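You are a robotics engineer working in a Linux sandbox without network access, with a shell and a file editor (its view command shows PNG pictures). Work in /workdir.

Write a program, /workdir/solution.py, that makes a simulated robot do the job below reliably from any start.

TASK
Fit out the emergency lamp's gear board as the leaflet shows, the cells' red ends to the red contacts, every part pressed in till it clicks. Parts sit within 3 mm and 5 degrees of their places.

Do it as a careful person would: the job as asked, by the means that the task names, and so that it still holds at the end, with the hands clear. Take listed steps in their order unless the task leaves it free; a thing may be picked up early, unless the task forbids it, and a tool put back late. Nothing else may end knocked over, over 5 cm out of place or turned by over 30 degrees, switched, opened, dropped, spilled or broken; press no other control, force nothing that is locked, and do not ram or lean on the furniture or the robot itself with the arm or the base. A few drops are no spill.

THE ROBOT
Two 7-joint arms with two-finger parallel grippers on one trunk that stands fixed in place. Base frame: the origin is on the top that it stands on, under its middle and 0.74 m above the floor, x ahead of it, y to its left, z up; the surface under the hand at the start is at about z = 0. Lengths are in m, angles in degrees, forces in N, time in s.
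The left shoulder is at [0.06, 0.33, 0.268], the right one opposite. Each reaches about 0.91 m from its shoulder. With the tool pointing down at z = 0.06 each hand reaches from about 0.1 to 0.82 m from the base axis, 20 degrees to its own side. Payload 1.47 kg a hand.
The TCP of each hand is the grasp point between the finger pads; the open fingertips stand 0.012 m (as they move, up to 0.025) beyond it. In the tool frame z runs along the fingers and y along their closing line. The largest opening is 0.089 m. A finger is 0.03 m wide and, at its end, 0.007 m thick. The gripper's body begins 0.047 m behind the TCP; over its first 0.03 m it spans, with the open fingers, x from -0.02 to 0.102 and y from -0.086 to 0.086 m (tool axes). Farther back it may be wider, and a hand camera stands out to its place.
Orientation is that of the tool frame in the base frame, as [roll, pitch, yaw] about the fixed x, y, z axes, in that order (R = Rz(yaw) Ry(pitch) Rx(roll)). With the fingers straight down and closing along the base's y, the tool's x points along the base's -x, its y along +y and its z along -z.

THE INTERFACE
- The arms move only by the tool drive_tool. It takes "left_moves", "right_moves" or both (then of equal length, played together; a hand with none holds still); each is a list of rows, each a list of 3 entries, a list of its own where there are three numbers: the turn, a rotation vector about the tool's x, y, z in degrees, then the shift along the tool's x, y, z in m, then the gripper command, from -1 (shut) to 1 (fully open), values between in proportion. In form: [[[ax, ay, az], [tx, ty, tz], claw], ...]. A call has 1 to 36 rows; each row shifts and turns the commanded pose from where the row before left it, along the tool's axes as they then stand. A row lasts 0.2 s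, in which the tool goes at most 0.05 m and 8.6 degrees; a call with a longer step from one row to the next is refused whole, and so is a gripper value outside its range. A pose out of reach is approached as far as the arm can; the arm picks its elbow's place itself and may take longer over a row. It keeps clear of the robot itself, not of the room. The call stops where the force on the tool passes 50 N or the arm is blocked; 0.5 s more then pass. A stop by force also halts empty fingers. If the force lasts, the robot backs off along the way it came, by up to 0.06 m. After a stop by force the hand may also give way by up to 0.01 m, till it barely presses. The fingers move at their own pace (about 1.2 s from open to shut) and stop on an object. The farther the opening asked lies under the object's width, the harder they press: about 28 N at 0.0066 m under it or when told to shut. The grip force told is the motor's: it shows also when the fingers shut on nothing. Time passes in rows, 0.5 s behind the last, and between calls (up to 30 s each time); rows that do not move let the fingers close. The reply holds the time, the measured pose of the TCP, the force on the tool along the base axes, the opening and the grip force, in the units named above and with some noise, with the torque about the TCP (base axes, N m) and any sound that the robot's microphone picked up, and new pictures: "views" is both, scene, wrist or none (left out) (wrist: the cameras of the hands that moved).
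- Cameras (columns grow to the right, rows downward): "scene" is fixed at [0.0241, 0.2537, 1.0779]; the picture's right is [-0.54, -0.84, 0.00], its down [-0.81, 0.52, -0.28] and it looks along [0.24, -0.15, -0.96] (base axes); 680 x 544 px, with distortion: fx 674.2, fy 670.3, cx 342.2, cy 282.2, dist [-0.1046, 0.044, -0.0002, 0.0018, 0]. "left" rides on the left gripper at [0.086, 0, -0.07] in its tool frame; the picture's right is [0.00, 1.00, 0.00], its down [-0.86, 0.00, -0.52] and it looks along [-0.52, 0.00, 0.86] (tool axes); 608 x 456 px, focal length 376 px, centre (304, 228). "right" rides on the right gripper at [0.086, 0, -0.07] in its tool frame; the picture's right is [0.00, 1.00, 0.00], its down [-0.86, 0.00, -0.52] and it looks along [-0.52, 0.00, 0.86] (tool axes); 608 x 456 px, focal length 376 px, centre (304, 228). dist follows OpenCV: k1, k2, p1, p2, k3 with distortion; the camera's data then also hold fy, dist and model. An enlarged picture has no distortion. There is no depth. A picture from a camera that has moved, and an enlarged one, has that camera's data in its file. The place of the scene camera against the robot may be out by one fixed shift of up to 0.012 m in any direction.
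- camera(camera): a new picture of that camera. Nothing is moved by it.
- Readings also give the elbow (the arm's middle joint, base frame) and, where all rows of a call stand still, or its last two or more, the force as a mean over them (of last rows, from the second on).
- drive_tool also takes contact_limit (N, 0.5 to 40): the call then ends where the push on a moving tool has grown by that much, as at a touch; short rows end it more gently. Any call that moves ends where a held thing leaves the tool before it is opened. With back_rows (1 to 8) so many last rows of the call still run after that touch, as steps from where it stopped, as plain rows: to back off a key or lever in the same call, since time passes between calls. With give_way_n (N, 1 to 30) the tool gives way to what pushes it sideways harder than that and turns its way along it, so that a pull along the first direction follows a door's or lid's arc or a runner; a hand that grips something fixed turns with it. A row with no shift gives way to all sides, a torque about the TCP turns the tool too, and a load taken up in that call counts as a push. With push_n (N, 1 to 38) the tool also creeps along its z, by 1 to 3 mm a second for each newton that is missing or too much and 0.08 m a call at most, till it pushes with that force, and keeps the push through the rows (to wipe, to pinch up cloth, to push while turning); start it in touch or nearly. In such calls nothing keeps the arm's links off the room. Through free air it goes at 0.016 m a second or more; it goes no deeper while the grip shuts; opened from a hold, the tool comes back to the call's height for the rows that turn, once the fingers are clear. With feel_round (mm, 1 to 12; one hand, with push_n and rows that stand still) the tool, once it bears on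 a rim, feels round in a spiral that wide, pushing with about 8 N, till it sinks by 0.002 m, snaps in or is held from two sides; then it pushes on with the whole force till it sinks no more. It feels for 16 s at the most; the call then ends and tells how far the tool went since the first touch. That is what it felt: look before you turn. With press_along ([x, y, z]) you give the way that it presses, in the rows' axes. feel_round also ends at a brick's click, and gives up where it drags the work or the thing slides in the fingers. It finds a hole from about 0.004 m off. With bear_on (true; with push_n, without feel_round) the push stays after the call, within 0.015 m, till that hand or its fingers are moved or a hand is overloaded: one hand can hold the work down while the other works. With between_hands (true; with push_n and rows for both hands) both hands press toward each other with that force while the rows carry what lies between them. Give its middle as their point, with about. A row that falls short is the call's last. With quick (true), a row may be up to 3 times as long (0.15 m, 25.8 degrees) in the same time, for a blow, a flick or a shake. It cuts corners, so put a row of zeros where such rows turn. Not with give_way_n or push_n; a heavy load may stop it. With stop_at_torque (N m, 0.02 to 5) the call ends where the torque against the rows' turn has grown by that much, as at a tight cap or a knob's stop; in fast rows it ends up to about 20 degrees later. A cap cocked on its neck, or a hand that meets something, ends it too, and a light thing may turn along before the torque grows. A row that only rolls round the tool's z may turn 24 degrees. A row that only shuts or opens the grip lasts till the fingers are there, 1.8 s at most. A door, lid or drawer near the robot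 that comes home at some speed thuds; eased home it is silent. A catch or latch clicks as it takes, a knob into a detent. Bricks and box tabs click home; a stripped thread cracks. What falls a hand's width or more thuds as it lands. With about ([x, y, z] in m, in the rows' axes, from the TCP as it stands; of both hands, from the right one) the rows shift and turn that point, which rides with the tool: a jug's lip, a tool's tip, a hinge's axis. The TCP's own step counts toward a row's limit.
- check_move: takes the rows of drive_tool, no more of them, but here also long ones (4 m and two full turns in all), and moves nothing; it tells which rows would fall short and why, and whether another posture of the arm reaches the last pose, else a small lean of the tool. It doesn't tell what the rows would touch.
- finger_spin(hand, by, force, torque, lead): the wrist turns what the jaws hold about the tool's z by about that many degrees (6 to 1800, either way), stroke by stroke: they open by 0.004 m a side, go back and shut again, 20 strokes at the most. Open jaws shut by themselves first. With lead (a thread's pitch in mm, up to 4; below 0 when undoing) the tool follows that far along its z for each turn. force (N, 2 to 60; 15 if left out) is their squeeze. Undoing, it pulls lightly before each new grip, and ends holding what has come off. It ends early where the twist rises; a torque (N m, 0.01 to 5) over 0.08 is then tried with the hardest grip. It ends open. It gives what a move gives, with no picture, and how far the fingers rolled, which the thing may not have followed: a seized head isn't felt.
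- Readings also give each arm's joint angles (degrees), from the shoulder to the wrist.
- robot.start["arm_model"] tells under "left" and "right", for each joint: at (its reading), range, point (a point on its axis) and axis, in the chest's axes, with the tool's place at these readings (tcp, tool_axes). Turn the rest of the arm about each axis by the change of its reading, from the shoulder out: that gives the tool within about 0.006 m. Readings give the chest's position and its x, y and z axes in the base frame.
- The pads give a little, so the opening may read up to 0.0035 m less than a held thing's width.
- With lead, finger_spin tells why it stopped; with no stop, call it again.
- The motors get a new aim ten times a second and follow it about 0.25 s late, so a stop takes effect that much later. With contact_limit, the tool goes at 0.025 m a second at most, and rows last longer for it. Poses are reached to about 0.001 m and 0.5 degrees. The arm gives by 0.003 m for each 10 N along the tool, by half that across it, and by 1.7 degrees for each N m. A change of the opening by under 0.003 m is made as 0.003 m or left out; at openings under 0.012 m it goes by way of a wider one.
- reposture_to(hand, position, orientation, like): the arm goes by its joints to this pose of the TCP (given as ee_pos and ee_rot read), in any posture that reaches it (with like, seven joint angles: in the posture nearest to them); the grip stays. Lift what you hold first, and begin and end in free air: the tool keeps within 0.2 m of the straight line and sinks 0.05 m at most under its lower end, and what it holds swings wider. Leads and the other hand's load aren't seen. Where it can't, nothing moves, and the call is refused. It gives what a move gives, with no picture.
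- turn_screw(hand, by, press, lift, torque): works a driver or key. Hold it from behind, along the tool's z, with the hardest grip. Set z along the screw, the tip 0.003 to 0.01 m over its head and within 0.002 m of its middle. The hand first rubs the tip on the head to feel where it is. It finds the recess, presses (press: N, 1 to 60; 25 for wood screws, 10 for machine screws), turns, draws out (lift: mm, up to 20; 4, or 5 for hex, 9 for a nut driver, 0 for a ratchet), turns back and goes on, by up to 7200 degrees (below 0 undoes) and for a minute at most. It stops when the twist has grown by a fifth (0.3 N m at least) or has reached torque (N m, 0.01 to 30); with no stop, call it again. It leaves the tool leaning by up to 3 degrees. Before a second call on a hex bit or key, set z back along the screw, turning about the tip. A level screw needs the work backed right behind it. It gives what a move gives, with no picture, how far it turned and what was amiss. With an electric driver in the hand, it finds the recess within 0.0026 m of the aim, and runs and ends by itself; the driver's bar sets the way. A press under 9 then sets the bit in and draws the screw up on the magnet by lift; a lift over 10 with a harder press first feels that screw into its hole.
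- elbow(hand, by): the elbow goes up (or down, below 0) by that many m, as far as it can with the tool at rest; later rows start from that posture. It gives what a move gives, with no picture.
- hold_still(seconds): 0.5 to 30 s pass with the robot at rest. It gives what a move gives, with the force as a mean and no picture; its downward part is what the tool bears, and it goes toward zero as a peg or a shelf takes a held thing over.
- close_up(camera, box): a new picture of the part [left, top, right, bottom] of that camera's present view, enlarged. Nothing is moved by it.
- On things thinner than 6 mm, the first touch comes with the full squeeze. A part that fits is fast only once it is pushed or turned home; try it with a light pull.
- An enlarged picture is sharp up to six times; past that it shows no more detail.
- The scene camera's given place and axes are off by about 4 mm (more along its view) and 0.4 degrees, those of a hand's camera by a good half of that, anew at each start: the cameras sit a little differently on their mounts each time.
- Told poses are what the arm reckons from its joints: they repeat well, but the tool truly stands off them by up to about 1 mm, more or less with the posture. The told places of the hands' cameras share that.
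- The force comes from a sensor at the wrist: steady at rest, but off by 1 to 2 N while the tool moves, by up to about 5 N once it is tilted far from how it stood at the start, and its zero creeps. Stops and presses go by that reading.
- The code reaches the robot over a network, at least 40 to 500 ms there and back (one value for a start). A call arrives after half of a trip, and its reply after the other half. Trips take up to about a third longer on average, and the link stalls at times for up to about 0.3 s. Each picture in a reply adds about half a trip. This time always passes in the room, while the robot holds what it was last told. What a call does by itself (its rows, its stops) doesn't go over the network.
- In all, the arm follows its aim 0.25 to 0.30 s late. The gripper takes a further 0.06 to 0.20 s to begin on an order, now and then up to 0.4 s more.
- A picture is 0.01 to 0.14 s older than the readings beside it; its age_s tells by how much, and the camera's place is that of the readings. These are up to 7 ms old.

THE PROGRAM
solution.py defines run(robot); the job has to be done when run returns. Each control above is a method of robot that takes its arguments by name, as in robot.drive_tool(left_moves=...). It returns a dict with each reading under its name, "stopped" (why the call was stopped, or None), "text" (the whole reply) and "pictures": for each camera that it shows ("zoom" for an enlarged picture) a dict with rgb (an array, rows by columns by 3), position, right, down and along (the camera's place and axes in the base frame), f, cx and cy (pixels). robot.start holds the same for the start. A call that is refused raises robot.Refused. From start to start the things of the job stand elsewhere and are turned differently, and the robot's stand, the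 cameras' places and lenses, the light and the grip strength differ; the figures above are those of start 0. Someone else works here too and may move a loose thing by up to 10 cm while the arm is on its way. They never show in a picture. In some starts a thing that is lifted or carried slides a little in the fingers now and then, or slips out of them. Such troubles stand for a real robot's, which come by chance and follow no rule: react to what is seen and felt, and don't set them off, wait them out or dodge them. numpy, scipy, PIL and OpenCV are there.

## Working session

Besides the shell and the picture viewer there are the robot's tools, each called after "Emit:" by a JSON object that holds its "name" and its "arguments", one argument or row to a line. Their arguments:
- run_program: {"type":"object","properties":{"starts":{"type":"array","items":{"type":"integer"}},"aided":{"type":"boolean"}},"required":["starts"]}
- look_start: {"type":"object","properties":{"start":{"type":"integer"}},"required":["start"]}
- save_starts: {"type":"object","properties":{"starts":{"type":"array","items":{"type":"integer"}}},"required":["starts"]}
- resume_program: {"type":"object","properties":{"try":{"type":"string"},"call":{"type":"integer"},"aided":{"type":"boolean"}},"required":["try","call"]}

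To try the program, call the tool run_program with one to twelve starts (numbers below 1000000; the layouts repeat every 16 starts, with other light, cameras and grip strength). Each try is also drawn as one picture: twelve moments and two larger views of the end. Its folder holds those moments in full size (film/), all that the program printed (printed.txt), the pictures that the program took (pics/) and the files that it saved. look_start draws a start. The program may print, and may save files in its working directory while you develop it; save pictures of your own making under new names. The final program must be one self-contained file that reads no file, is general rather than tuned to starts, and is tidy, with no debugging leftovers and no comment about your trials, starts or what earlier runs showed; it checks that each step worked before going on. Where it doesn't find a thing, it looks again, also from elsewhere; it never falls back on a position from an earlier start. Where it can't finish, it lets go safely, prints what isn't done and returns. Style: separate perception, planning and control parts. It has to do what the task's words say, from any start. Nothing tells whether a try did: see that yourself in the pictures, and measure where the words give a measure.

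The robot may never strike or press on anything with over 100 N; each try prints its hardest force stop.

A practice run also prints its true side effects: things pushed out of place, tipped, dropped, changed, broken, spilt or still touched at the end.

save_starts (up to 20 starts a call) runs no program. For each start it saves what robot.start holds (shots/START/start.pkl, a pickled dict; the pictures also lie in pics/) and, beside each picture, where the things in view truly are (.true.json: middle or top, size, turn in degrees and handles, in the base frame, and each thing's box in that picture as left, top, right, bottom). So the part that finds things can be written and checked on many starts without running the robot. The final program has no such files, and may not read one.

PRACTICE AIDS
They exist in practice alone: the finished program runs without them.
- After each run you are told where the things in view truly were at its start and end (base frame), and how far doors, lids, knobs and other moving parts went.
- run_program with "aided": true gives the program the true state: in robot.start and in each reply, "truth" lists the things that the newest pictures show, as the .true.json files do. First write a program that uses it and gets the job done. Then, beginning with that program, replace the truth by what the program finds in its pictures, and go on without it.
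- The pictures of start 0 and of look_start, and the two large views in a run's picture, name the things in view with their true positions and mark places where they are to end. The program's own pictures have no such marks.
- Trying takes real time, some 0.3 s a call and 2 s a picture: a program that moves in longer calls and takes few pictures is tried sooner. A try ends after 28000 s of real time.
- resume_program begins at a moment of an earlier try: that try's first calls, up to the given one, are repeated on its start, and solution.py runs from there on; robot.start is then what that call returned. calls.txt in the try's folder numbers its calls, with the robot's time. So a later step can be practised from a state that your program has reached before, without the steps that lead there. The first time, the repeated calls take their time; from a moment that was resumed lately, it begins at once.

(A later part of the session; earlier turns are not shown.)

```bash
cd /workdir && cat src/33_fallen.py src/35_bench.py src/40_robot.py
```

```text
# =============================================================================
# Perception: a fallen part, which may lie anyhow
# =============================================================================

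QUARTER_TURNS = np.array([make_pose(rotation, (0, 0, 0)) for rotation in Rotation.create_group("O")])


class Evidence:
    """What a view says for and against a part's colours, once the known things are accounted for."""

    def __init__(self, view, kind, others):
        self.view, self.heights = view, np.zeros(view.free.shape)
        painted = np.full(view.free.shape, "", "U6")
        for other in others:
            into = inverse(other.pose)
            for solid in other.kind.shape.solids:
                rows, columns = np.nonzero(view.outline([solid], other.pose, 0))
                ends = apply(into, view.on_level(np.c_[columns, rows], 0.0))
                heights = view.eye[2] * (1 - solid.entry(apply(into, view.eye), ends))
                nearer = heights > self.heights[rows, columns]
                self.heights[rows[nearer], columns[nearer]] = heights[nearer]
                painted[rows[nearer], columns[nearer]] = solid.colour

        self.votes = {}
        for colour in sorted(set(kind.shape.spot_colours)):
            pale = colour in ("white", "grey")
            own = view.masks["white" if pale else colour] & view.free
            known = ndimage.binary_dilation(np.isin(painted, ("white", "grey") if pale else colour), iterations=3)
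            known |= view.masks["white"] & (colour == "black")
            known |= large_patches(own & ~known, 15000)
            maybe_shadow = ~view.masks["grey"] & (colour == "black")
            self.votes[colour] = np.where(own, ~known * np.where(maybe_shadow, 0.3, 1.0), -1.0) * view.free

    def support(self, kind, poses):
        """For each pose, the share of the part's outline that has its colours, less the share that has others."""
        every = max(len(kind.shape.spots) // 200, 1)
        spots, colours = kind.shape.spots[::every], kind.shape.spot_colours[::every]
        points = apply(poses, spots[:, 0])
        pixels = self.view.project(points)
        unhidden = points[..., 2] > self.view.read(self.heights, pixels) - 1 * MM
        areas = facing_areas(self.view, spots, poses) * unhidden / (len(spots) / 4)
        return sum((areas[:, colours == colour] * self.view.read(votes, pixels[:, colours == colour])).sum(1)
                   for colour, votes in self.votes.items())


class FallenSearch:
    """Seeks a part near where it was lost, in views from several sides: first by its colours, then by its edges."""

    def __init__(self, views, lost, others):
        self.views, self.lost, self.kind, self.others = views, lost, lost.kind, others
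        self.evidence = [Evidence(view, lost.kind, others) for view in views]
        self.random = np.random.default_rng(0)

    def best(self):
        """The part, or None."""
        rough, _ = self._climbed(self._first_guesses(), [5] * 3)
        rough, _ = self._climbed(rough[:8], [4, 3, 3, 2, 2])
        poses, scores = self._climbed(np.r_[rough[0] @ QUARTER_TURNS, rough[1:3]], [3, 3, 2, 2, 1])
        best = self._sharpest(poses[scores > scores[0] - 0.2][:14])
        tips = [best.pose @ turn(axis, angle * DEG) for axis in "xyz" for angle in (-18, 18)]
        best = self._sharpest([best.pose, squared(best.pose), *tips])
        note("fallen", scores[0].round(2), round(best.trust, 2), round(self._support(best.pose[None])[0], 2))
        return best if best.trust > 0.5 and self._support(best.pose[None])[0] > 0.05 else None

    def _support(self, poses):
        sunk = np.maximum(-apply(poses, self.kind.shape.solids[0].corners)[..., 2].min(-1) - 1 * MM, 0)
        far = np.maximum(norm((place_of(poses) - self.lost.place)[:, :2]) - 0.06, 0)
        return np.mean([each.support(self.kind, poses) for each in self.evidence], 0) - 30 * sunk - 2 * far

    def _first_guesses(self):
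        """Poses straight under where it was lost, and the best of many that put a colour of it on a patch."""
        shape = self.kind.shape
        guesses = list(raised(self.lost.pose, np.array([0.015, 0.028, 0.04]) - self.lost.place[2]))
        for each in self.evidence:
            for colour, votes in each.votes.items():
                patches = [(centre, area) for centre, area in blobs(votes > 0.5)
                           if norm((each.view.on_level(centre, 0.02) - self.lost.place)[:2]) < 0.14]
                for centre, _ in sorted(patches, key=lambda patch: -patch[1])[:3]:
                    poses = shift(*each.view.on_level(np.tile(centre, (400, 1)), self.random.uniform(0.005, 0.055, 400)).T)
                    poses[:, :3, :3] = Rotation.random(400, random_state=self.random).as_matrix()
                    poses = poses @ shift(*-shape.spots[shape.spot_colours == colour, 0].mean(0))
                    guesses += list(poses[np.argsort(-self._support(poses))[:2]])
        return np.array(guesses)

    def _climbed(self, poses, spreads):
        """The poses, each improved by random steps of up to so many millimetres, with their support; the best first."""
        size = self.kind.shape.size
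        levers = np.maximum(np.sqrt(size @ size - size ** 2) / 3, 8 * MM)
        for spread in spreads:
            steps = self.random.normal(size=(len(poses), 30, 6)) * self.random.uniform(0, spread * MM, (len(poses), 30, 1))
            steps[:, 0] = 0
            nudges = shift(*np.moveaxis(steps[..., :3], -1, 0))
            nudges[..., :3, :3] = Rotation.from_rotvec(steps[..., 3:].reshape(-1, 3) / levers).as_matrix().reshape(-1, 30, 3, 3)
            trials = poses[:, None] @ nudges
            scores = self._support(trials.reshape(-1, 4, 4)).reshape(len(poses), -1)
            poses = trials[np.arange(len(poses)), scores.argmax(1)]
        order = np.argsort(-scores.max(1))
        return poses[order], scores.max(1)[order]

    def _sharpest(self, poses):
        """Of the parts fitted from these poses, the one that the views bear out best; upright wins a tie."""
        rivals = []
        for pose in poses:
            seen = fit(self.views, Thing(self.kind, pose), leeway(3, 3, 8, 8), 2.5 * MM, self.others)
            trusts = sorted(agreement(view, seen, self.others) for view in self.views)
            merit = np.mean(trusts) + 0.5 * self._support(seen.pose[None])[0] + 0.02 * seen.pose[2, 2]
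            rivals.append((merit, replace(seen, trust=np.mean(trusts[-2:]))))
        return max(rivals, key=lambda rival: rival[0])[1]


# =============================================================================
# Perception: what is known of the bench
# =============================================================================

MAP_STEP, MAP_CORNER = 5 * MM, np.array([-0.1, -0.8])
MAP = np.stack(np.meshgrid(np.arange(200), np.arange(340), 0, indexing="ij"), -1)[:, :, 0] * MAP_STEP
MAP[..., :2] += MAP_CORNER
WORK_AREA = np.array([[-0.03, -0.62], [0.66, 0.72]])
SEARCH_GRID = MAP[::5, ::5].reshape(-1, 3)
FOOT_RADIUS = 0.068
SHARP_RANGE = 0.42  # the farthest distance at which small parts can be told apart

# Until the leaflet has been seen, all the room in which it may stand is kept clear.
LEAFLET_ZONE = Solid(apply(shift(0.44), LEAFLET.corners * [1.3, 1.7, 1]))


def map_values(grid, points):
    index = np.rint((points[..., :2] - MAP_CORNER) / MAP_STEP).astype(int).clip(0, np.array(grid.shape) - 1)
    return grid[index[..., 0], index[..., 1]]


def nearness(place, spread):
    """For each point of the search grid, 1 at the place, falling off round it."""
    return np.exp(-norm((SEARCH_GRID - place) / spread) ** 2)


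def behind_balls(balls, eye, points):
    """Which points have a ball between them and the eye."""
    rays, centres = unit(points - eye), balls[:, :3] - eye
    along = (rays @ centres.T).clip(0, norm(points - eye)[:, None])
    return (norm(centres) ** 2 - 2 * along * (rays @ centres.T) + along ** 2 < balls[:, 3] ** 2).any(1)


class LeafletFinder:
    """Sums up, over the views, how well each pose of the leaflet puts its pale face on the edge of the table's green."""

    def __init__(self):
        x, y, heading = np.meshgrid(np.arange(0.38, 0.6, 5 * MM), np.arange(-0.25, 0.25, 5 * MM), np.arange(-10, 11, 2))
        self.places = np.c_[x.ravel(), y.ravel(), heading.ravel() * DEG]
        self.votes = np.zeros((len(self.places), 3))  # for its lower edge and its two ends

    def _rim(self, inset):
        """For each pose, points so far inside the face's lower edge (14 of them) and its ends (4 each)."""
        lower = [(inset, y) for y in np.linspace(-0.95, 0.95, 14) * LEAFLET_HALF_WIDTH]
        ends = [(up, side * (LEAFLET_HALF_WIDTH - inset)) for side in (-1, 1) for up in (0.015, 0.03, 0.045, 0.06)]
        x, y, heading = self.places.T
        return apply(shift(x, y) @ turn("z", heading), [up * LEAFLET_SLOPE + [0, y, 0] for up, y in lower + ends])

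    def take_in(self, view):
        """The leaflet, once its lower edge and one of its ends have shown."""
        inner, outer = view.project(self._rim(6 * MM)), view.project(self._rim(-6 * MM))
        shown = view.read(view.free, inner) & view.read(view.free, outer)
        borne_out = view.read(view.masks["white"], inner) & view.read(view.masks["green"], outer)
        self.votes += np.add.reduceat(shown * np.where(borne_out, 1, -0.5), [0, 14, 18], axis=1)
        scores = self.votes.sum(1)
        best = scores > scores.max() - 1
        lower, *ends = self.votes[best].mean(0)
        x, y, heading = self.places[best].mean(0)
        return LEAFLET.moved(shift(x, y) @ turn("z", heading)) if lower >= 8 and max(ends) >= 3 else None


class Bench:
    """The board, the loose parts, the leaflet and the walls, as the views so far have shown them."""

    def __init__(self, feet):
        self.feet = np.array(feet)[:, :2]                # where the robot stands on the table
        self.steps_done = 0
        self.board, self.loose, self.leaflet = None, [], LEAFLET_ZONE
        self.missing = None                              # the part last missed, as it was last known
        self.astray = set()                              # kinds of which one may lie on its side
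        self.walls = np.array([0.65, 0.50])              # the room is free at least up to this x and y
        self.table, self.bare = np.zeros((2, *MAP.shape[:2]), bool)
        self.leaflet_finder = LeafletFinder()
        self.unsearched = np.ones(len(SEARCH_GRID))

    @property
    def leaflet_seen(self):
        return self.leaflet is not LEAFLET_ZONE

    @property
    def kinds_left(self):
        return list(dict.fromkeys(seat.kind for seat in SEATS[self.steps_done:]))

    def parts(self, kind):
        return [thing for thing in self.loose if thing.kind is kind]

    def may_lie_at(self, points):
        """Where a thing can lie at all."""
        inside = ((points[..., :2] > WORK_AREA[0]) & (points[..., :2] < WORK_AREA[1])).all(-1)
        off_robot = norm(points[..., None, :2] - self.feet).min(-1) > FOOT_RADIUS
        return inside & off_robot & (self.leaflet.distance(points + [0, 0, 0.02]) > 0)

    def things_besides(self, *things):
        return [other for other in [self.board] + self.loose if other and other not in things]

    def lies_in(self, seat, thing):
        """Whether a part lies so in its seat that a push takes it home."""
        home = upright_over(self.board.pose @ seat.pose, thing)
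        offset = thing.place - place_of(home)
        return norm(offset[:2]) < 2 * MM and offset[2] < seat.kind.guided_from and gap_between(home, thing.pose)[1] < 5 * DEG

    def take_in(self, view, robot_balls, busy_with=()):
        """Brings everything up to date with a whole picture; while a part is in work, only the board."""
        view.block_where(lambda eye, points: behind_balls(robot_balls, eye, points))
        if self.steps_done == 0 or not self.leaflet_seen:
            self.leaflet = self.leaflet_finder.take_in(view) or self.leaflet
        view.block_where(lambda eye, points: self.leaflet.entry(eye, points, inset=-6 * MM) < 1)
        self._chart(view)
        self._track_board(view, busy_with)
        if not busy_with:
            self._track_parts(view)
            self._mark_searched(view)

    def _chart(self, view):
        pixels, near = view.project(MAP), norm(MAP - view.eye) < 0.6
        green, tray = (view.read(large_patches(view.masks[colour] & view.free, 12000), pixels) & near
                       for colour in ("green", TRAY_COLOUR))
        self.bare = np.where(view.read(view.free, pixels) & near, green, self.bare)
        self.table |= green | tray
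        for axis in (0, 1):
            spanned = np.flatnonzero(self.table.sum(1 - axis) > 20)
            self.walls[axis] = np.max(MAP_CORNER[axis] + spanned * MAP_STEP, initial=self.walls[axis])

    def _track_board(self, view, others):
        if self.board:
            if view.share_shown(self.board) < (0.15 if others else 0.4):
                return
            board = fit([view], self.board, leeway(2, 0.3, 0.2, 1), 4 * MM, others)
            if board.trust > 0.65:
                self.board = board
                return
            note("board lost", round(board.trust, 2), view.share_shown(self.board))
            self.lose_board()
        found = detect(view, (board_after(self.steps_done),), others, wanted=self.may_lie_at)
        self.board = found[0] if found and found[0].trust > 0.5 else None
        if self.board:
            self.loose = [thing for thing in self.loose if self.board.distance(thing.place) > 25 * MM]

    def _track_parts(self, view):
        def well_shown(thing):
            return view.share_shown(thing) > 0.9 and view.depth(thing.place) < SHARP_RANGE

        board = [self.board] if self.board else []
        expected = [thing for thing in self.loose if well_shown(thing)]
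        for thing in expected:
            thing.trust /= 2
        for thing in detect(view, self.kinds_left, board, expected, self.may_lie_at, self.astray):
            rivals = [other for other in self.loose + board if thing.overlaps(other)]
            if not rivals or well_shown(thing) and self.board not in rivals:
                self.loose = [other for other in self.loose if other not in rivals] + [thing]
        self.loose = [thing for thing in self.loose if thing.trust > 0.3 and self.may_lie_at(thing.place)]

    def _mark_searched(self, view):
        pixels, near = view.project(SEARCH_GRID), view.depth(SEARCH_GRID) < SHARP_RANGE
        inner = cv2.erode(view.free.astype(np.uint8), np.ones((41, 41), np.uint8), borderValue=0) > 0
        self.unsearched[view.read(np.ones_like(view.free), pixels) & near] *= 0.6
        self.unsearched[view.read(inner, pixels) & near] *= 0.05

    def worth_searching(self):
        return self.unsearched * self.may_lie_at(SEARCH_GRID) * (SEARCH_GRID[:, :2] < self.walls + 0.1).all(1)

    def search_again(self, place):
        """Makes the whole bench worth another look, most of all round this place."""
        self.unsearched = 0.3 + 5 * nearness(place, 0.13)

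    def lose_board(self):
        """Notes that the board is no longer where it was."""
        self.search_again(self.board.place)
        self.board = None

    def give_up(self, thing):
        """Notes that a part is no longer where it was."""
        self.loose = [other for other in self.loose if other is not thing]
        self.missing = thing
        self.astray.add(thing.kind)
        self.search_again(thing.place)

    def take_in_fallen(self, views, lost):
        """The part that views from several sides show near where one was lost, or None."""
        fallen = FallenSearch(views, lost, self.things_besides()).best()
        if fallen:
            self.loose = [thing for thing in self.loose if not thing.overlaps(fallen)] + [fallen]
        return fallen

    def note_step_done(self):
        self.steps_done += 1
        self.board = replace(self.board, kind=board_after(self.steps_done))
        self.loose = [thing for thing in self.loose if thing.kind in self.kinds_left]

    def is_clear(self, points, gap, ignored=()):
        """Whether all the points keep this far from the things on the bench."""
        return all(norm(points - thing.place).min() > gap + thing.kind.shape.radius or thing.distance(points).min() > gap
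                   for thing in self.things_besides(*ignored))

    def free_spots(self, radius):
        """A few places with bare table all round them, those in easy reach of both arms first."""
        room = ndimage.distance_transform_edt(self.bare, MAP_STEP)
        spots = SEARCH_GRID[(map_values(room, SEARCH_GRID) > radius) & (np.abs(SEARCH_GRID[:, 0] - 0.3) < 0.17)]
        spots = [spot for spot in spots if self.may_lie_at(spot) and self.is_clear(spot[None] + [0, 0, 5 * MM], radius)]
        chosen = []
        for spot in sorted(spots, key=lambda spot: norm(spot - [0.35, 0, 0]) - 2 * min(map_values(room, spot), 0.09)):
            if len(chosen) < 4 and all(norm(spot - other) > 0.07 for other in chosen):
                chosen.append(spot)
        return chosen


# =============================================================================
# Planning: the arms, the room, and the ways through it
# =============================================================================

SIDES = ("left", "right")
POINTING_DOWN = turn("x", np.pi)
UPPER_ARM = np.array([0.0525, 0.0, 0.293])
FOREARM = np.array([-0.0775, 0.0, 0.3425])
WRIST = np.array([-0.076, 0.0, 0.2473])

# Capsules round the right arm's links as (link, one end, other end, radius); link 7 is the tool.
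LINK_CAPSULES = [
    (0, (0, 0, -0.268), (0, 0, -0.06), 0.048),
    (0, (0, 0, -0.31), (0, 0, -0.31), 0.082),
    (1, (0, -0.008, 0), (0, 0.03, 0), 0.050),
    (2, (0, 0.075, 0), (0, 0.075, 0.09), 0.048),
    (2, (0, 0.06, 0.11), (0, 0, 0.16), 0.046),
    (3, (0, 0, 0.19), (0.0525, 0, 0.293), 0.048),
    (4, (0, -0.07, 0), (-0.0775, -0.06, 0.07), 0.047),
    (4, (-0.0775, -0.03, 0.08), (-0.0775, 0, 0.16), 0.044),
    (5, (0, -0.01, -0.15), (0, -0.07, -0.09), 0.040),
    (5, (0, -0.07, -0.05), (0, -0.06, 0), 0.040),
    (6, (0, -0.02, 0), (-0.076, 0, 0), 0.042),
    (6, (-0.076, 0, -0.02), (-0.076, 0, 0.08), 0.044),
    (7, (0, -0.012, -0.115), (0, 0.012, -0.115), 0.042),
    (7, (0, -0.025, -0.075), (0, 0.025, -0.075), 0.028),
    (7, (0.045, 0, -0.10), (0.086, 0, -0.075), 0.021),
]
TRUNK_CAPSULES = [
    ((0, 0, 0.0), (0, 0, 0.035), 0.054),
    ((0.048, 0.015, 0.068), (-0.11, 0.015, 0.068), 0.020),
    ((0.048, -0.015, 0.068), (-0.11, -0.015, 0.068), 0.020),
    ((0, 0, 0.08), (-0.20, 0, 0.80), 0.028),
]
TRUNK_BALLS = np.vstack([capsule_balls(*capsule) for capsule in TRUNK_CAPSULES])
HAND_BALLS = np.vstack([capsule_balls(*capsule) for link, *capsule in LINK_CAPSULES if link == 7])
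FINGER_WIDTH = 31 * MM


def tip_reach(opening):
    """How far the fingertips stand beyond the TCP; they swing forward as they shut."""
    return np.sqrt(0.055 ** 2 - (opening / 2 - 0.009) ** 2) - 0.030


def finger_solids(opening):
    """The fingers in the tool frame: plate, backing, knuckle and link of each."""
    tip, inner = tip_reach(opening) / MM, opening / 2 / MM
    return [block(0, side * (inner + (near + far) / 2), width, far - near, tip - top, tip - bottom)
            for side in (-1, 1)
            for width, near, far, bottom, top in ((31, 0, 7, 0, 38), (17, 7, 13, 8, 38), (29, 2, 19, 38, 70),
                                                  (18, 19, 48, 48, 85))]


def finger_balls(opening):
    tip, inner = tip_reach(opening), opening / 2
    return np.array([[0, side * (inner + out), tip - up, radius] for side in (-1, 1)
                     for out, up, radius in ((0.003, 0.014, 0.016), (0.008, 0.038, 0.017), (0.020, 0.068, 0.023))])


def hand_pose(position, heading, lean=0.0):
    """A tool pointing down, its camera on the heading's side; a positive lean lifts the camera."""
    return shift(*position) @ turn("z", heading) @ POINTING_DOWN @ turn("y", lean)


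class Chain:
    """Kinematics and outline of one arm. The left arm mirrors the right one."""

    def __init__(self, side, start):
        model = start["arm_model"][side]
        self.mirror = np.sign(model["axis"][0][2])
        self.signs = np.array([self.mirror, 1] * 3 + [self.mirror])
        self.shoulder = np.add(model["point"][0], start["chest position"])
        self.limits = np.array(model["range"]) * DEG
        balls = [(link, ball * [1, self.mirror, 1, 1])
                 for link, *capsule in LINK_CAPSULES for ball in capsule_balls(*capsule)]
        self.ball_links = np.array([link for link, _ in balls])
        self.link_balls = np.array([ball for _, ball in balls])

    def frames(self, joints):
        """The frames of the foot, the six links and the tool, for one posture or many."""
        a = np.moveaxis(np.asarray(joints) * self.signs, -1, 0)
        steps = [turn("z", a[0]), turn("y", a[1]), turn("z", a[2]), shift(*UPPER_ARM) @ turn("y", a[3]),
                 shift(*FOREARM) @ turn("z", a[4]), turn("y", a[5]), shift(*WRIST) @ turn("z", a[6] + np.pi)]
        foot = np.broadcast_to(shift(*self.shoulder), steps[0].shape)
        return np.stack(list(itertools.accumulate(steps, np.matmul, initial=foot)), -3)

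    def tool(self, joints):
        return self.frames(joints)[..., 7, :, :]

    def balls(self, joints, extra):
        """Centres, radii and link numbers of the outline, with extra balls given in the tool frame."""
        balls, links = np.vstack([self.link_balls, extra]), np.r_[self.ball_links, np.full(len(extra), 7)]
        frames = self.frames(joints)[..., links, :3, :]
        return np.einsum("...kij,kj->...ki", frames[..., :3], balls[:, :3]) + frames[..., 3], balls[:, 3], links

    def allows(self, joints):
        """Which postures keep off the joints' stops and have the elbow up."""
        margins = np.array([7, 7, 7, 1.7, 7, 7, 12]) * DEG
        within = ((joints > self.limits[:, 0] + margins) & (joints < self.limits[:, 1] - margins)).all(1)
        return within & (np.abs(joints[:, [0, 2, 4]]) < np.array([140, 110, 70]) * DEG).all(1) & (joints[:, 5] > -40 * DEG)

    def followed(self, joints, pose):
        """The postures that these become as the tool goes to a pose nearby, and which of them get there."""
        for _ in range(4):
            frames = self.frames(joints)[:, 1:]
            axes = np.where(np.arange(7)[:, None] % 2, frames[..., :3, 1], frames[..., :3, 2]) * self.signs[:, None]
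            rates = np.concatenate([np.cross(axes, place_of(frames[:, 6:]) - place_of(frames)), axes], -1)
            misses = np.c_[place_of(pose) - place_of(frames[:, 6]),
                           Rotation.from_matrix(pose[:3, :3] @ np.swapaxes(frames[:, 6, :3, :3], 1, 2)).as_rotvec()]
            joints = joints + (rates @ np.linalg.solve(np.swapaxes(rates, 1, 2) @ rates + 1e-5 * np.eye(6), misses[..., None]))[..., 0]
        return joints, self.allows(joints) & (norm(misses) < 2 * MM)

    def postures(self, pose):
        """The elbow-up postures that reach a pose, sampled along the last joint."""
        a7 = np.arange(-174, 175, 2) * DEG
        wrist = pose @ turn("z", -np.pi - a7) @ shift(*-WRIST)
        span = place_of(wrist) - self.shoulder
        upper, fore = norm(UPPER_ARM), norm(FOREARM)
        bend = (norm(span) ** 2 - upper ** 2 - fore ** 2) / (2 * upper * fore)
        a4 = (np.arccos(np.clip(bend, -1, 1)) + np.arctan2(UPPER_ARM[0], UPPER_ARM[2])
              - np.arctan2(FOREARM[0], FOREARM[2]))
        from_elbow = apply(turn("y", -a4), UPPER_ARM) + FOREARM
        from_wrist = np.einsum("nji,nj->ni", wrist[:, :3, :3], span)
        square = from_elbow[:, 0] ** 2 - from_wrist[:, 1] ** 2
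        across = np.sign(from_elbow[:, 0]) * np.sqrt(np.maximum(square, 0))
        found = []
        for reach in (across, -across):
            a6 = wrap(np.arctan2(reach, from_elbow[:, 2]) - np.arctan2(from_wrist[:, 0], from_wrist[:, 2]))
            a5 = wrap(np.arctan2(0, from_elbow[:, 0]) - np.arctan2(from_wrist[:, 1], reach))
            rest = wrist @ turn("y", -a6) @ turn("z", -a5) @ turn("y", -a4)
            for way in (1, -1):
                a1 = np.arctan2(way * rest[:, 1, 2], way * rest[:, 0, 2])
                a2 = way * np.arccos(np.clip(rest[:, 2, 2], -1, 1))
                a3 = np.arctan2(way * rest[:, 2, 1], -way * rest[:, 2, 0])
                joints = np.stack([a1, a2, a3, a4, a5, a6, a7], 1) * self.signs
                found.append(joints[(np.abs(bend) < 0.98) & (square > 0)])
        joints = np.vstack(found)
        return joints[self.allows(joints)]
```

```bash
cd /workdir && cat src/45_planner.py
```

```text
FULL_OPENING, SHUT = 0.0888, 0.0
RELEASE_GAP = 5 * MM
CARRY_HEIGHT = 0.068   # of the lowest point of the hand and its load
TRANSIT_FLOOR = 0.050  # nothing on the bench is higher
OPEN_FINGERS = finger_balls(FULL_OPENING)
LEANS = np.arange(-30, 61, 15) * DEG


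class Setback(Exception):
    """A step went wrong in a way that another try may put right."""


@dataclass(eq=False)
class Grasp:
    thing: Thing
    hold: np.ndarray  # the tool's pose in the part's frame
    width: float
    lean: float
    cost: float

    def __post_init__(self):
        self.pose = self.thing.pose @ self.hold


@dataclass(eq=False)
class Transfer:
    """How an arm takes a part to a goal, with the postures from which it goes down at either end."""
    arm: "Arm"
    grasp: Grasp
    entry: np.ndarray  # where the hand comes down before it slides to the grasp
    opening: float
    goal: np.ndarray
    over_part: np.ndarray
    over_goal: np.ndarray
    cost: float
    to_seat: bool = False


@lru_cache(maxsize=64)
def finger_points(opening):
    solids = finger_solids(opening)
    return np.vstack([np.r_[solid.corners, solid.edges(4 * MM)[:, 0], solid.spots(6 * MM)[:, 0]] for solid in solids[:3] + solids[4:7]])


@lru_cache(maxsize=None)
def bearing_points(kind, axis):
    """The points of a part on which pads that close along this axis can bear."""
    body = kind.shape.solids[0].corners
    on_line = kind.round_about not in (None, axis)
    return np.array(list(itertools.product(*(
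        [0.0] if k == axis or on_line and k != kind.round_about
        else np.arange(body[:, k].min() + 1 * MM, body[:, k].max(), (1 if on_line else 2) * MM) for k in range(3)))))


def grasps_of(thing, leans=LEANS, offsets=np.linspace(-1, 1, 9)):
    """The ways to pinch a part from above, with the fingertips clear of what it stands on."""
    kind, size = thing.kind, thing.kind.shape.size
    roll = inverse(thing.pose) @ levelled(thing)
    upward = (thing.pose @ roll)[2, :3]
    top = np.abs(upward).argmax()
    up = np.eye(3)[top] * np.sign(upward[top])
    heights = [kind.grip_height if up[2] > 0 or kind.round_about == 0 else 2.5 * MM]
    if up[2] < 1 and kind.round_about != 0 or thing.is_perched:
        heights += [heights[0] + rise for rise in ((2 * MM,) if kind.round_about == 0 else (5 * MM, 10 * MM))]
    spins = turn("z", np.array([0, 30, 60]) * DEG) if kind.round_about == top else [roll]
    for axis in (k for k in range(3) if k != top and size[k] < 0.07):
        points, tip = bearing_points(kind, axis), tip_reach(size[axis])
        farthest = max(0.35 * size[3 - top - axis], 13 * MM)
        for closing, lean, offset, height in itertools.product(np.outer((1, -1), np.eye(3)[axis]), leans, offsets, heights):
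            ahead, low_corner = np.cross(up, closing), max(FINGER_WIDTH / 2 * abs(np.sin(lean)) - kind.let_go_at / 2, 0)
            tips = ahead * offset * farthest + up * (height + low_corner - size[top] / 2)
            hold = make_pose(Rotation.from_matrix(np.transpose([ahead, closing, -up])), tips) @ turn("y", lean) @ shift(z=-tip)
            x, _, z = apply(inverse(hold), points).T
            borne = ((np.abs(x) < FINGER_WIDTH / 2) & (z < tip - 1.5 * MM)).sum()
            if borne >= (4 if kind.round_about == top else 8):
                awkward = axis != 1 and kind.round_about != top
                cost = abs(lean) / (15 * DEG) + 1.2 * abs(offset) + 12 / min(borne, 24) + 2 * awkward + heights.index(height)
                yield from (Grasp(thing, spin @ hold, size[axis], lean, cost) for spin in spins)


def load_balls(load):
    """Balls round a part that is given in the tool frame."""
    size = load.kind.shape.size
    radius = norm(np.sort(size)[:2]) / 2
    end = np.eye(3)[size.argmax()] * max(size.max() / 2 - 0.6 * radius, 0)
    return capsule_balls(apply(load.pose, end), apply(load.pose, -end), radius)


def hand_balls(opening, load=None):
    return np.vstack([finger_balls(opening), load_balls(load)]) if load else finger_balls(opening)


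def at_carry_height(tool, opening, load=None):
    points = np.vstack([finger_points(opening)] + ([apply(load.pose, load.kind.shape.corners)] if load else []))
    return raised(tool, CARRY_HEIGHT - apply(tool, points)[:, 2].min())


def entry_for(tool, sidling):
    """Where a hand comes down before it slides to its grasp between the pads' planes.

    Next to the robot's foot it leans away and sidles in from that side.
    """
    way = tool[:3, 2] * [-1, -1, 0] if sidling else [0, 0, 1] - tool[2, 1] * tool[:3, 1]
    return shift(*unit(way) * 25 * MM) @ tool


def looking_at(target, distance, heading, lean):
    """The tool pose from which the camera has the target a little above the middle of its picture."""
    tool = hand_pose((0, 0, 0), heading, lean)
    return shift(*(target - apply(tool @ CAMERA_MOUNT, unit([0, -0.1, 1]) * distance))) @ tool


def discomfort(joints):
    """How far postures are from those that the arm keeps to by itself."""
    bent = np.abs(joints) / DEG
    return bent[:, 2] / 200 + bent[:, 4] / 60 + np.maximum(bent[:, 6] - 135, 0) / 30


def joint_travel(first, second):
    return norm((first - second) * [1, 1, 0.7, 1, 0.5, 0.5, 0.3])


class Planner:
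    """Chooses grasps, postures, viewpoints and routes that keep clear of the room and of the robot."""

    def __init__(self, bench, arms, scene_camera):
        self.bench, self.arms = bench, arms
        self.fixed_balls = np.vstack([TRUNK_BALLS, np.r_[scene_camera, 0.09]])
        self.random = np.random.default_rng(0)
        self.failed_grasps = []
        self.parked = {}
        for arm in arms:
            outward = np.sign(arm.chain.shoulder[1])
            joints = arm.chain.postures(hand_pose(arm.chain.shoulder + [0.22, 0.04 * outward, 0.26], 0.0))
            self.parked[arm] = joints[discomfort(joints).argmin()]

    def other(self, arm):
        return self.arms[1 - self.arms.index(arm)]

    def robot_balls(self, looking):
        """All of the robot that can get in the way of this arm's camera."""
        rows = [TRUNK_BALLS]
        for arm in self.arms:
            centres, radii, links = arm.chain.balls(arm.joints, finger_balls(arm.width))
            rows.append(np.c_[centres, radii][(links < 6) | (arm is not looking)])
        return np.vstack(rows)

    def room(self, arm, joints, extra, hand_floor=TRANSIT_FLOOR, other_joints=None):
        """For each posture, the room to spare at the bench, the walls, the leaflet, the trunk, the other arm,
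        the arm itself, and the postures that it has refused. Near its arms, the robot takes a hand to be wide open.
        """
        centres, radii, links = arm.chain.balls(joints, np.vstack([extra, OPEN_FINGERS]))
        moving = links > 1
        real = moving & (np.arange(len(links)) < len(links) - len(OPEN_FINGERS))
        other = self.other(arm)
        other_balls = other.chain.balls(self.parked[other] if other_joints is None else other_joints, OPEN_FINGERS)

        def gap(chosen, distances):
            return (distances.reshape(len(joints), -1) - radii[chosen]).min(1)

        def gap_to_balls(chosen, other_centres, other_radii):
            return gap(chosen, (cdist(centres[:, chosen].reshape(-1, 3), other_centres) - other_radii).min(1))

        first, second = np.nonzero(links[:, None] - links > np.where(links[:, None] == 7, 1, 2))
        apart = norm(centres[:, first] - centres[:, second]) - radii[second] - np.where(links[first] == 7, 0.016, 0.005)
        from_refused = joint_travel(joints[:, None], np.reshape(arm.refused, (-1, 7))).min(1, initial=np.pi)
        return np.c_[gap(real, centres[:, real, 2] - np.where(links[real] < 7, TRANSIT_FLOOR, hand_floor)),
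                     gap(real, (self.bench.walls - centres[:, real, :2]).min(-1)) - 0.03,
                     gap(real, self.bench.leaflet.distance(centres[:, real])) - 0.012,
                     gap_to_balls(real, self.fixed_balls[:, :3], self.fixed_balls[:, 3]) - 0.005,
                     gap_to_balls(moving, *other_balls[:2]) - 0.022,
                     gap(first, apart),
                     0.1 * (from_refused - 12 * DEG)]

    def posture(self, arm, tool, extra, down_to=None, squeeze=0.0):
        """The best posture for a pose and its cost, or None.

        The arm must be free to go down to another pose, where it may have so much less room at the arms.
        """
        lowest, floor = (tool, TRANSIT_FLOOR) if down_to is None else (down_to, -1.0)
        found = arm.chain.postures(lowest)
        found = found[discomfort(found).argsort()[:48:2]]
        rounds = [(found[:1], 0), (found[1:], 0)]
        if arm.is_near(tool):
            present, reached = arm.chain.followed(arm.joints[None], lowest)
            rounds.insert(0, (present[reached], -1.5))
        best = None, np.inf
        for lower, bonus in rounds:
            if len(lower) and discomfort(lower).min() + bonus < best[1] - 0.05:
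                upper, reached = arm.chain.followed(lower, tool)
                high, low = self.room(arm, upper, extra), self.room(arm, lower, extra, hand_floor=floor)
                lacking = np.maximum(-low[:, 4:6].min(1), 0)
                low[:, 4:6] += squeeze
                room = np.minimum(high, low)[:, 1:].min(1)
                cost = discomfort(lower) + bonus + np.maximum(0.025 - room, 0) * 60 + lacking * 400
                cost[~reached | (room < 0) | (low[:, 0] < 0)] = np.inf
                best = min(best, (upper[cost.argmin()], cost.min()), key=lambda choice: choice[1])
        return best if np.isfinite(best[1]) else None

    def hand_fits(self, tool, opening, ignored=()):
        """Whether the hand at this pose keeps off the table and the things on it."""
        tips, body = apply(tool, finger_points(opening)), apply(tool, HAND_BALLS[:, :3])
        if tips[:, 2].min() < 1 * MM or (body[:, 2] - HAND_BALLS[:, 3]).min() < 14 * MM:
            return False
        low = body[:, 2] - HAND_BALLS[:, 3] < TRANSIT_FLOOR
        return self.bench.is_clear(tips, 1.2 * MM, ignored) and all(
            self.bench.is_clear(centre[None], radius, ignored) for centre, radius in zip(body[low], HAND_BALLS[low, 3]))

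    def work_posture(self, arm, tool, opening, load=None, sidling=False):
        """The posture at carry height from which the arm goes down to this pose, and its cost, or None."""
        over = at_carry_height(entry_for(tool, sidling), opening, load)
        return self.posture(arm, over, hand_balls(opening, load), down_to=tool, squeeze=15 * MM * sidling)

    def posture_over(self, arm, tool):
        """The posture from which the arm can lower its load to this pose and let go of it there."""
        posture = self.work_posture(arm, tool, arm.width + RELEASE_GAP, arm.load)
        if not posture:
            raise Setback("it can't be brought there as it is held")
        return posture[0]

    def resting_place(self, arm):
        """A pose on bare table for the part that the arm holds and the posture over it; failing that, straight down."""
        held, options = arm.held, []
        upward = levelled(held)[2, :3]
        level, _ = Rotation.align_vectors([0, 0, 1], levelled(held)[:3, np.abs(upward).argmax()] * np.sign(upward[np.abs(upward).argmax()]))
        pose = make_pose(level * Rotation.from_matrix(held.pose[:3, :3]), (0, 0, 0))
        pose = raised(pose, -apply(pose, held.kind.shape.corners)[:, 2].min())
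        for spot, heading in itertools.product(self.bench.free_spots(held.kind.shape.radius + 25 * MM), circle(8)):
            goal = shift(*spot) @ turn("z", heading) @ pose
            posture = self.work_posture(arm, goal @ inverse(arm.load.pose), arm.width, arm.load)
            if posture:
                options.append((posture[1] + joint_travel(arm.joints, posture[0]), goal, posture[0]))
        below = raised(held.pose, -apply(held.pose, held.kind.shape.corners)[:, 2].min())
        return min(options, key=lambda option: option[0], default=(0, below, arm.joints))[1:]

    def press_posture(self, arm, top):
        """An arm, a pose that has its shut fingertips on this point, and the posture over it; the nearest first."""
        options = [(2 * (presser is not arm) + abs(lean) / 8 + abs(spin) / 90, presser, lean * DEG, spin * DEG)
                   for presser in self.arms for lean in (0, 15, -15, 30) for spin in range(-150, 181, 30)]
        best, choice = np.inf, None
        for cost, presser, lean, spin in sorted(options, key=lambda option: option[0]):
            tool = hand_pose(top, heading_of(arm.aim) + spin, lean) @ shift(np.sign(lean) * FINGER_WIDTH / 2, 0, -tip_reach(SHUT))
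            posture = cost + 1 < best and self.hand_fits(raised(tool, 1 * MM), SHUT) and self.work_posture(presser, tool, SHUT)
            if posture and cost + posture[1] < best:
                best, choice = cost + posture[1], (presser, tool, posture[0])
        if choice is None:
            raise Setback("no hand gets at its top")
        return choice

    def views_round(self, arm, target, distance):
        """Postures that look at a target from three sides, in the order in which the wrist passes them."""
        found = [self.posture(arm, looking_at(target, distance, heading, 10 * DEG), OPEN_FINGERS)
                 for heading in circle(18)]
        postures = sorted((posture[0] for posture in found if posture), key=lambda joints: joints[6] * -np.sign(arm.joints[6] or 1))
        return [postures[k * len(postures) // 6] for k in (1, 3, 5)] if len(postures) >= 3 else postures

    def search_view(self, interest):
        """The arm and the posture from which a camera sees most of what is of interest, or None."""
        targets = [np.array([x, y, 0]) for x in np.arange(0.1, 0.55, 0.1) for y in np.arange(-0.5, 0.65, 0.1)]
        tools = np.array([looking_at(target, 0.33, heading, 20 * DEG) for target in targets for heading in circle(8)])
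        x, y, depth = np.moveaxis(apply(inverse(tools @ CAMERA_MOUNT), SEARCH_GRID), -1, 0)
        seen = (depth < SHARP_RANGE) & (np.abs(x) < 0.75 * depth) & (y > -0.55 * depth) & (y < 0.12 * depth)
        gains = seen @ interest * self.random.uniform(0.85, 1, len(tools))
        choices = []
        for index in np.argsort(-gains):
            for arm in self.arms:
                posture = self.posture(arm, tools[index], OPEN_FINGERS)
                if posture:
                    effort = posture[1] + joint_travel(arm.joints, posture[0]) + 2 * self.other(arm).at_work
                    choices.append((gains[index] / (8 + effort), arm, posture[0]))
            if len(choices) >= 10:
                break
        return max(choices, key=lambda choice: choice[0])[1:] if choices else None

    def route(self, arm, goal):
        """Postures that lead the arm to the goal, nowhere with less room than at either end or than is ample."""
        start, extra = arm.joints, hand_balls(arm.width, arm.load)

        def room(joints):
            return self.room(arm, joints, extra, other_joints=self.other(arm).joints)

        def free(first, second):
            count = 2 + int(joint_travel(first, second) / (2 * DEG))
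            return (room(np.linspace(first, second, count)) > least).all()

        least = np.minimum(room(np.array([start, goal])).min(0) - 3 * MM, [0.0, 0.01, 0.02, 0.02, 0.02, 0.015, 0.0])
        if free(start, goal):
            return [goal]
        count = 300
        shares = self.random.uniform(-0.3, 1.3, (count, 2)).clip(0, 1)[:, [0, 0, 0, 0, 0, 0, 1]]
        detours = self.random.normal(size=(count, 7)) * self.random.uniform(3, 35, (count, 1)) * DEG
        detours[:, 5] = detours[:, 5] / 3 - detours[:, 1] - detours[:, 3]
        nodes = (start + shares * (goal - start) + detours).clip(*(arm.chain.limits + [8 * DEG, -8 * DEG]).T)
        nodes = np.vstack([start, goal, nodes[(room(nodes) > least + 5 * MM).all(1)][:90]])
        lengths, checked = joint_travel(nodes[:, None], nodes) + 0.15, set()
        while True:
            before = dijkstra(lengths, indices=1, return_predecessors=True)[1]
            if before[0] < 0:
                raise Setback(f"no free way for the {arm.side} arm")
            path = [0]
            while path[-1] != 1:
                path.append(before[path[-1]])
            for first, second in zip(path, path[1:]):
                if (first, second) not in checked and not free(nodes[first], nodes[second]):
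                    lengths[first, second] = lengths[second, first] = 0
                    break
                checked.add((first, second))
            else:
                return list(nodes[path[1:]])


class TransferSearch:
    """Looks for the best way to bring a part to its seat, straight or by way of a new grasp."""

    def __init__(self, planner, seat):
        self.planner, self.bench, self.kind = planner, planner.bench, seat.kind
        self.seat_poses = raised(self.bench.board.pose @ seat.pose, seat.kind.let_go_at) @ seat.kind.alike
        self.known = {}

    def best(self, things, may_detour):
        """The best transfer of any of these parts, or None. Jostling others and sidling in are last resorts."""
        grasps = [grasp for thing in things for grasp in grasps_of(thing)]
        for grasp in grasps:
            failures = sum(np.all(np.less(gap_between(grasp.pose, pose), (5 * MM, 10 * DEG)))
                           for pose in self.planner.failed_grasps)
            grasp.cost += 2 * (1 - grasp.thing.trust) + 3 * failures
        for jostling, sidling in ((False, False), (True, False), (False, True)):
            direct = self._cheapest(self._to_seat(grasps), jostling, sidling)
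            if direct and (direct.cost < 6 or not may_detour):
                return replace(direct, to_seat=True)
            detour = self._cheapest(self._to_table(grasps), jostling, sidling)
            if direct or detour:
                return detour if not direct or detour and detour.cost < direct.cost else replace(direct, to_seat=True)
        return None

    def _to_seat(self, grasps):
        return [(grasp.cost, grasp, self.seat_poses) for grasp in grasps if tilt_of(levelled(grasp.thing)) < 35 * DEG]

    def _onward_cost(self, pose):
        """What it would cost to bring the part to its seat from this pose on the table."""
        grasps = [grasp for grasp in grasps_of(Thing(self.kind, pose), [0.0], [0, 1]) if grasp.cost < 2]
        onward = self._cheapest(self._to_seat(grasps), jostling=True)
        return min(onward.cost, 5) if onward else 5

    def _to_table(self, grasps):
        """Ways to set a part down on bare table, turned toward upright; it may topple the last few degrees."""
        kind, options = self.kind, []
        spots = self.bench.free_spots(kind.shape.radius + 25 * MM)
        places = [shift(*spot) @ turn("z", heading) for spot in spots for heading in circle(12)]
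        onward = [0 if kind.round_about == 2 else self._onward_cost(raised(place, kind.shape.size[2] / 2)) for place in places]
        topple = (30 if kind.round_about == 2 else 12) * DEG
        for grasp, swing in itertools.product(grasps, (0, np.pi / 2, -np.pi / 2, np.pi / 2 - topple, topple - np.pi / 2)):
            if not LEANS[0] - 4 * DEG < grasp.lean + swing < LEANS[-1] + 4 * DEG:
                continue
            resting = hand_pose((0, 0, 0), 0.0, grasp.lean + np.sign(swing) * np.pi / 2) @ inverse(grasp.hold)
            tool = hand_pose((0, 0, 0), 0.0, grasp.lean + swing)
            part, quarters_left = tool @ inverse(grasp.hold), round(tilt_of(resting) / (np.pi / 2))
            bottom = apply(part, kind.shape.corners)[:, 2].min()
            lowest = min(bottom, apply(tool, finger_points(grasp.width))[:, 2].min() - 2 * MM)
            cost = grasp.cost + (bottom - lowest) / (2 * MM) + (0 < abs(swing) < np.pi / 2) + 12 * quarters_left
            part = turn("z", 0 if quarters_left else -heading_of(resting)) @ shift(-part[0, 3], -part[1, 3], -lowest) @ part
            options += [(cost + later, grasp, [place @ part]) for place, later in zip(places, onward)]
        return options

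    def _once(self, function, tool, *arguments):
        key = (function, tool.round(4).tobytes(), *arguments)
            self.known[key] = function(tool, *arguments)

    def _opening(self, tool, grasp, jostling, sidling):
        ignored = self.bench.loose + [grasp.thing] if jostling else [grasp.thing]
        poses = (tool, entry_for(tool, sidling))[:1 + sidling]
        return next((grasp.width + gap for gap in (14 * MM, 8 * MM)
                     if all(self.planner.hand_fits(pose, grasp.width + gap, ignored) for pose in poses)), None)

    def _posture(self, tool, arm, opening, sidling=False):
        return self.planner.work_posture(arm, tool, opening, sidling=sidling)

    def _cheapest(self, options, jostling, sidling=False):
        """Among the cheapest workable options of (cost, grasp, goals), the one that suits an arm best."""
        best, limit = None, np.inf
        for cost, grasp, goals in sorted(options, key=lambda option: option[0]):
            if cost > limit:
                break
            opening = self._once(self._opening, grasp.pose, grasp, jostling, sidling)
            for arm in self.planner.arms if opening else ():
                over_part = self._once(self._posture, grasp.pose, arm, opening, sidling)
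                for goal in goals if over_part else ():
                    tool, release = goal @ grasp.hold, grasp.width + RELEASE_GAP
                    over_goal = self._once(self._posture, tool, arm, release)
                    if over_goal and self._once(self.planner.hand_fits, tool, release, (grasp.thing,)):
                        way = joint_travel(arm.joints, over_part[0]) + joint_travel(over_part[0], over_goal[0])
                        total = cost + over_part[1] + over_goal[1] + 0.3 * way + (opening < grasp.width + 10 * MM)
                        limit = min(limit, max(cost + 0.2, total - 2))
                        if best is None or total < best.cost:
                            best = Transfer(arm, grasp, entry_for(grasp.pose, sidling), opening, goal,
                                            over_part[0], over_goal[0], total)
        return best
```

```bash
cd /workdir && cat src/50_control.py
```

```text
# =============================================================================
# Control: moving an arm, feeling, and taking pictures
# =============================================================================

MOST_ROWS = 32


class Dropped(Setback):
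    """A part has left the fingers."""

    def __init__(self, thing):
        super().__init__("it slipped out of the fingers")
        self.thing = thing


class Arm:
    """One arm with its gripper and camera. Its aim is the commanded pose, its pose the measured one."""

    def __init__(self, robot, side):
        self.robot, self.side, self.chain = robot, side, Chain(side, robot.start)
        self.mount, self.calibrated, self.balance = CAMERA_MOUNT, False, WhiteBalance()
        self.opening = FULL_OPENING
        self.load = None      # the part that it holds, in the tool frame
        self.at_work = True   # away from its parking place
        self.way_out = None   # the pose from which it has slid to a grasp
        self.refused = []     # postures that it would not go to
        self.clicks = 0
        self._read(robot.start)
        self.aim = self.pose

    @property
    def held(self):
        return replace(self.load, pose=self.pose @ self.load.pose)

    def is_near(self, tool):
        """Whether the hand is so nearly over or under this pose that it can go straight there."""
        return norm((place_of(tool) - place_of(self.pose))[:2]) < 30 * MM and gap_between(tool, self.pose)[1] < 20 * DEG

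    def height_over(self, tool):
        return self.pose[2, 3] - tool[2, 3]

    def is_in(self, joints):
        return np.abs(joints - self.joints).max() < 25 * DEG

    def _read(self, reply):
        def reading(name):
            return np.array(reply[f"{self.side}_{name}"])

        self.pose = make_pose(Rotation.from_euler("xyz", reading("ee_rot"), degrees=True), reading("ee_pos"))
        self.joints, self.force = reading("joint angles") * DEG, reading("contact_force")
        self.width = float(reading("gripper_width"))
        self.clicks += "snap" in str(reply.get("heard"))

    def _command(self, control, **arguments):
        try:
            reply = control(**arguments)
        except self.robot.Refused as refusal:
            self.refused.append(np.radians(arguments.get("like", np.degrees(self.joints))))
            raise Setback(f"the {self.side} arm refused a move") from refusal
        self._read(reply)
        note("stopped", reply["stopped"][:150], self.width) if reply["stopped"] and "row's line" not in reply["stopped"] else None
        note("heard", reply["heard"]) if reply.get("heard") and reply["heard"] != "snap" else None
        fell_short = "out of reach" in reply["text"]
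        if reply["stopped"] or fell_short:
            self.aim = self.pose
        if self.load and self.width < 4 * MM:
            lost, self.load = self.held, None
            raise Dropped(lost)
        if fell_short and "contact_limit" not in arguments:
            self.refused.append(self.joints)
            raise Setback(f"the {self.side} arm fell short")
        return reply

    def _drive(self, poses, **options):
        claw = float(np.clip(2 * self.opening / FULL_OPENING - 1, -1, 1))
        steps = [pose_step(inverse(first) @ second) for first, second in zip([self.aim, *poses], poses)]
        self.aim = poses[-1]
        rows = [[(step[3:] / DEG).tolist(), step[:3].tolist(), claw] for step in steps]
        return self._command(self.robot.drive_tool, **{f"{self.side}_moves": rows}, **options)

    def _halted(self):
        """Raises the setback for a move that ended early; by then the fingers may be shutting on nothing."""
        self._drive([self.aim] * 3)
        raise Setback(f"the {self.side} arm was stopped on its way")

    def travel(self, route):
        """Goes through the postures in hops so short that the arm keeps to the planned way."""
        for start, end in zip([self.joints, *route], route):
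            hops = int(np.ceil(max(np.abs((end - start) / DEG / ([45] * 6 + [120])).max(), 1)))
            for joints in np.linspace(start, end, hops + 1)[1:]:
                target = self.chain.tool(joints)
                angles = Rotation.from_matrix(target[:3, :3]).as_euler("xyz", degrees=True)
                if self._command(self.robot.reposture_to, hand=self.side, position=place_of(target).tolist(),
                                 orientation=angles.tolist(), like=(joints / DEG).tolist())["stopped"]:
                    self._halted()
                self.aim = target

    def move(self, target, stride=20 * MM, contact=None):
        """Goes straight toward a pose, till it is there or meets a push of so many newtons."""
        start = self.aim
        line = pose_step(inverse(start) @ target)
        count = int(np.ceil(max(norm(line[:3]) / stride, norm(line[3:]) / (5 * DEG), 1)))
        poses = [start @ step_pose(line * (k + 1) / count) for k in range(count)]
        for first in range(0, count, MOST_ROWS):
            stopped = self._drive(poses[first:first + MOST_ROWS], **({"contact_limit": contact} if contact else {}))["stopped"]
            if stopped and "row's line" in stopped:
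                share = place_of(inverse(start) @ self.pose) @ line[:3] / max(line[:3] @ line[:3], 1e-12)
                self.aim = start @ step_pose(line * np.clip(share, 0, 1))
                return
            if stopped:
                self._halted()

    def slide_to(self, entry, tool):
        """Comes down at the entry and slides on from there to the tool's pose, feeling its way."""
        for target, stride in ((entry, 10 * MM), (tool, 5 * MM)):
            self.move(target, stride, contact=5)
            if gap_between(self.pose, target)[0] > 3 * MM:
                self.way_out = entry if target is tool else None
                raise Setback("the fingers didn't get down to it")
        self.way_out = entry

    def rise(self, above=0.0):
        """Goes back the way that it came, and straight up to carry height or so much above it."""
        way_out, self.way_out = self.way_out, None
        if way_out is not None:
            self.move(way_out)
        target = raised(at_carry_height(self.aim, self.width, self.load), above)
        if target[2, 3] > self.aim[2, 3] + 1 * MM:
            self.move(target)

    def set_opening(self, opening):
        if opening != self.opening:
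            self.opening = opening
            self._drive([self.aim])

    def let_go(self):
        thing, self.load = self.held, None
        self.set_opening(self.width + RELEASE_GAP)
        return thing

    def press(self, most_force, most_travel):
        """From a touch, pushes down step by step till a click, the force or the travel ends it.

        The arm yields toward its shoulder as it pushes, so the aim leans that way to keep the push straight.
        """
        self._drive([self.aim] * 2)
        clicks, top, rest_force = self.clicks, self.pose[2, 3], self.force
        inward = unit((self.chain.shoulder - place_of(self.aim)) * [1, 1, 0])
        push = np.zeros(3)
        while self.clicks == clicks and push[2] < most_force and top - self.pose[2, 3] < most_travel:
            step = 1.2 * MM * inward * (push[2] > 2) + push * [1, 1, 0] / 5000 - [0, 0, 3 * MM]
            if self._drive([shift(*step) @ self.aim] * 3)["stopped"] or self.pose[2, 3] - self.aim[2, 3] > 35 * MM:
                break
            push = self.force - rest_force
        note("press", round(1000 * (top - self.pose[2, 3]), 1), push.round(1), self.clicks - clicks)
        self.relax()

    def wiggle(self):
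        """From a touch, circles a little under a light push, so that the held part slips off an edge."""
        shares = np.arange(1, 21) / 20
        angles, radii = 5 * np.pi * shares, (0.5 + 1.1 * shares) * MM
        self._drive(list(shift(radii * np.cos(angles), radii * np.sin(angles), -(1.5 + 2.5 * shares) * MM) @ self.aim))
        self.relax()

    def relax(self):
        """Takes the push off by aiming where the tool is."""
        self.move(shift(*(place_of(self.pose) - place_of(self.aim))) @ self.aim)

    def feel_in(self):
        """Feels round with the held part till it sinks into its seat."""
        self._drive([self.aim] * 3, push_n=12, feel_round=3)
        self.aim = self.pose

    def _view(self, picture):
        if self.pose[2, 3] > 0.1:
            self.balance.take_in(picture["rgb"])
        view = View(picture, place_of(self.pose), self.mount, self.balance.gains)
        margin = int((1 if self.calibrated else 3) * MM * view.focal / 0.11)
        view.free &= ~view.outline(finger_solids(self.width), view.tool, margin)
        return view

    def first_view(self):
        return self._view(self.robot.start["pictures"][self.side])

    def look(self):
        picture = self._drive([self.aim], views="wrist")["pictures"][self.side]
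        return self._view(picture)

    def look_closely(self, points):
        """An enlarged view of the part of the picture that has these points in it."""
        whole = self.robot.start["pictures"][self.side]
        size = np.array(whole["rgb"].shape[1::-1])
        local = apply(inverse(self.pose @ self.mount), points)
        pixels = [whole["cx"], whole["cy"]] + whole["f"] * local[:, :2] / np.maximum(local[:, 2:], 0.02)
        half = size / 2 * np.clip(((np.ptp(pixels, axis=0) + 50) / size).max(), 0.25, 1)
        middle = np.clip((pixels.min(0) + pixels.max(0)) / 2, half, size - half)
        box = np.r_[middle - half, middle + half].astype(int).tolist()
        return self._view(self.robot.close_up(camera=self.side, box=box)["pictures"]["zoom"])
```

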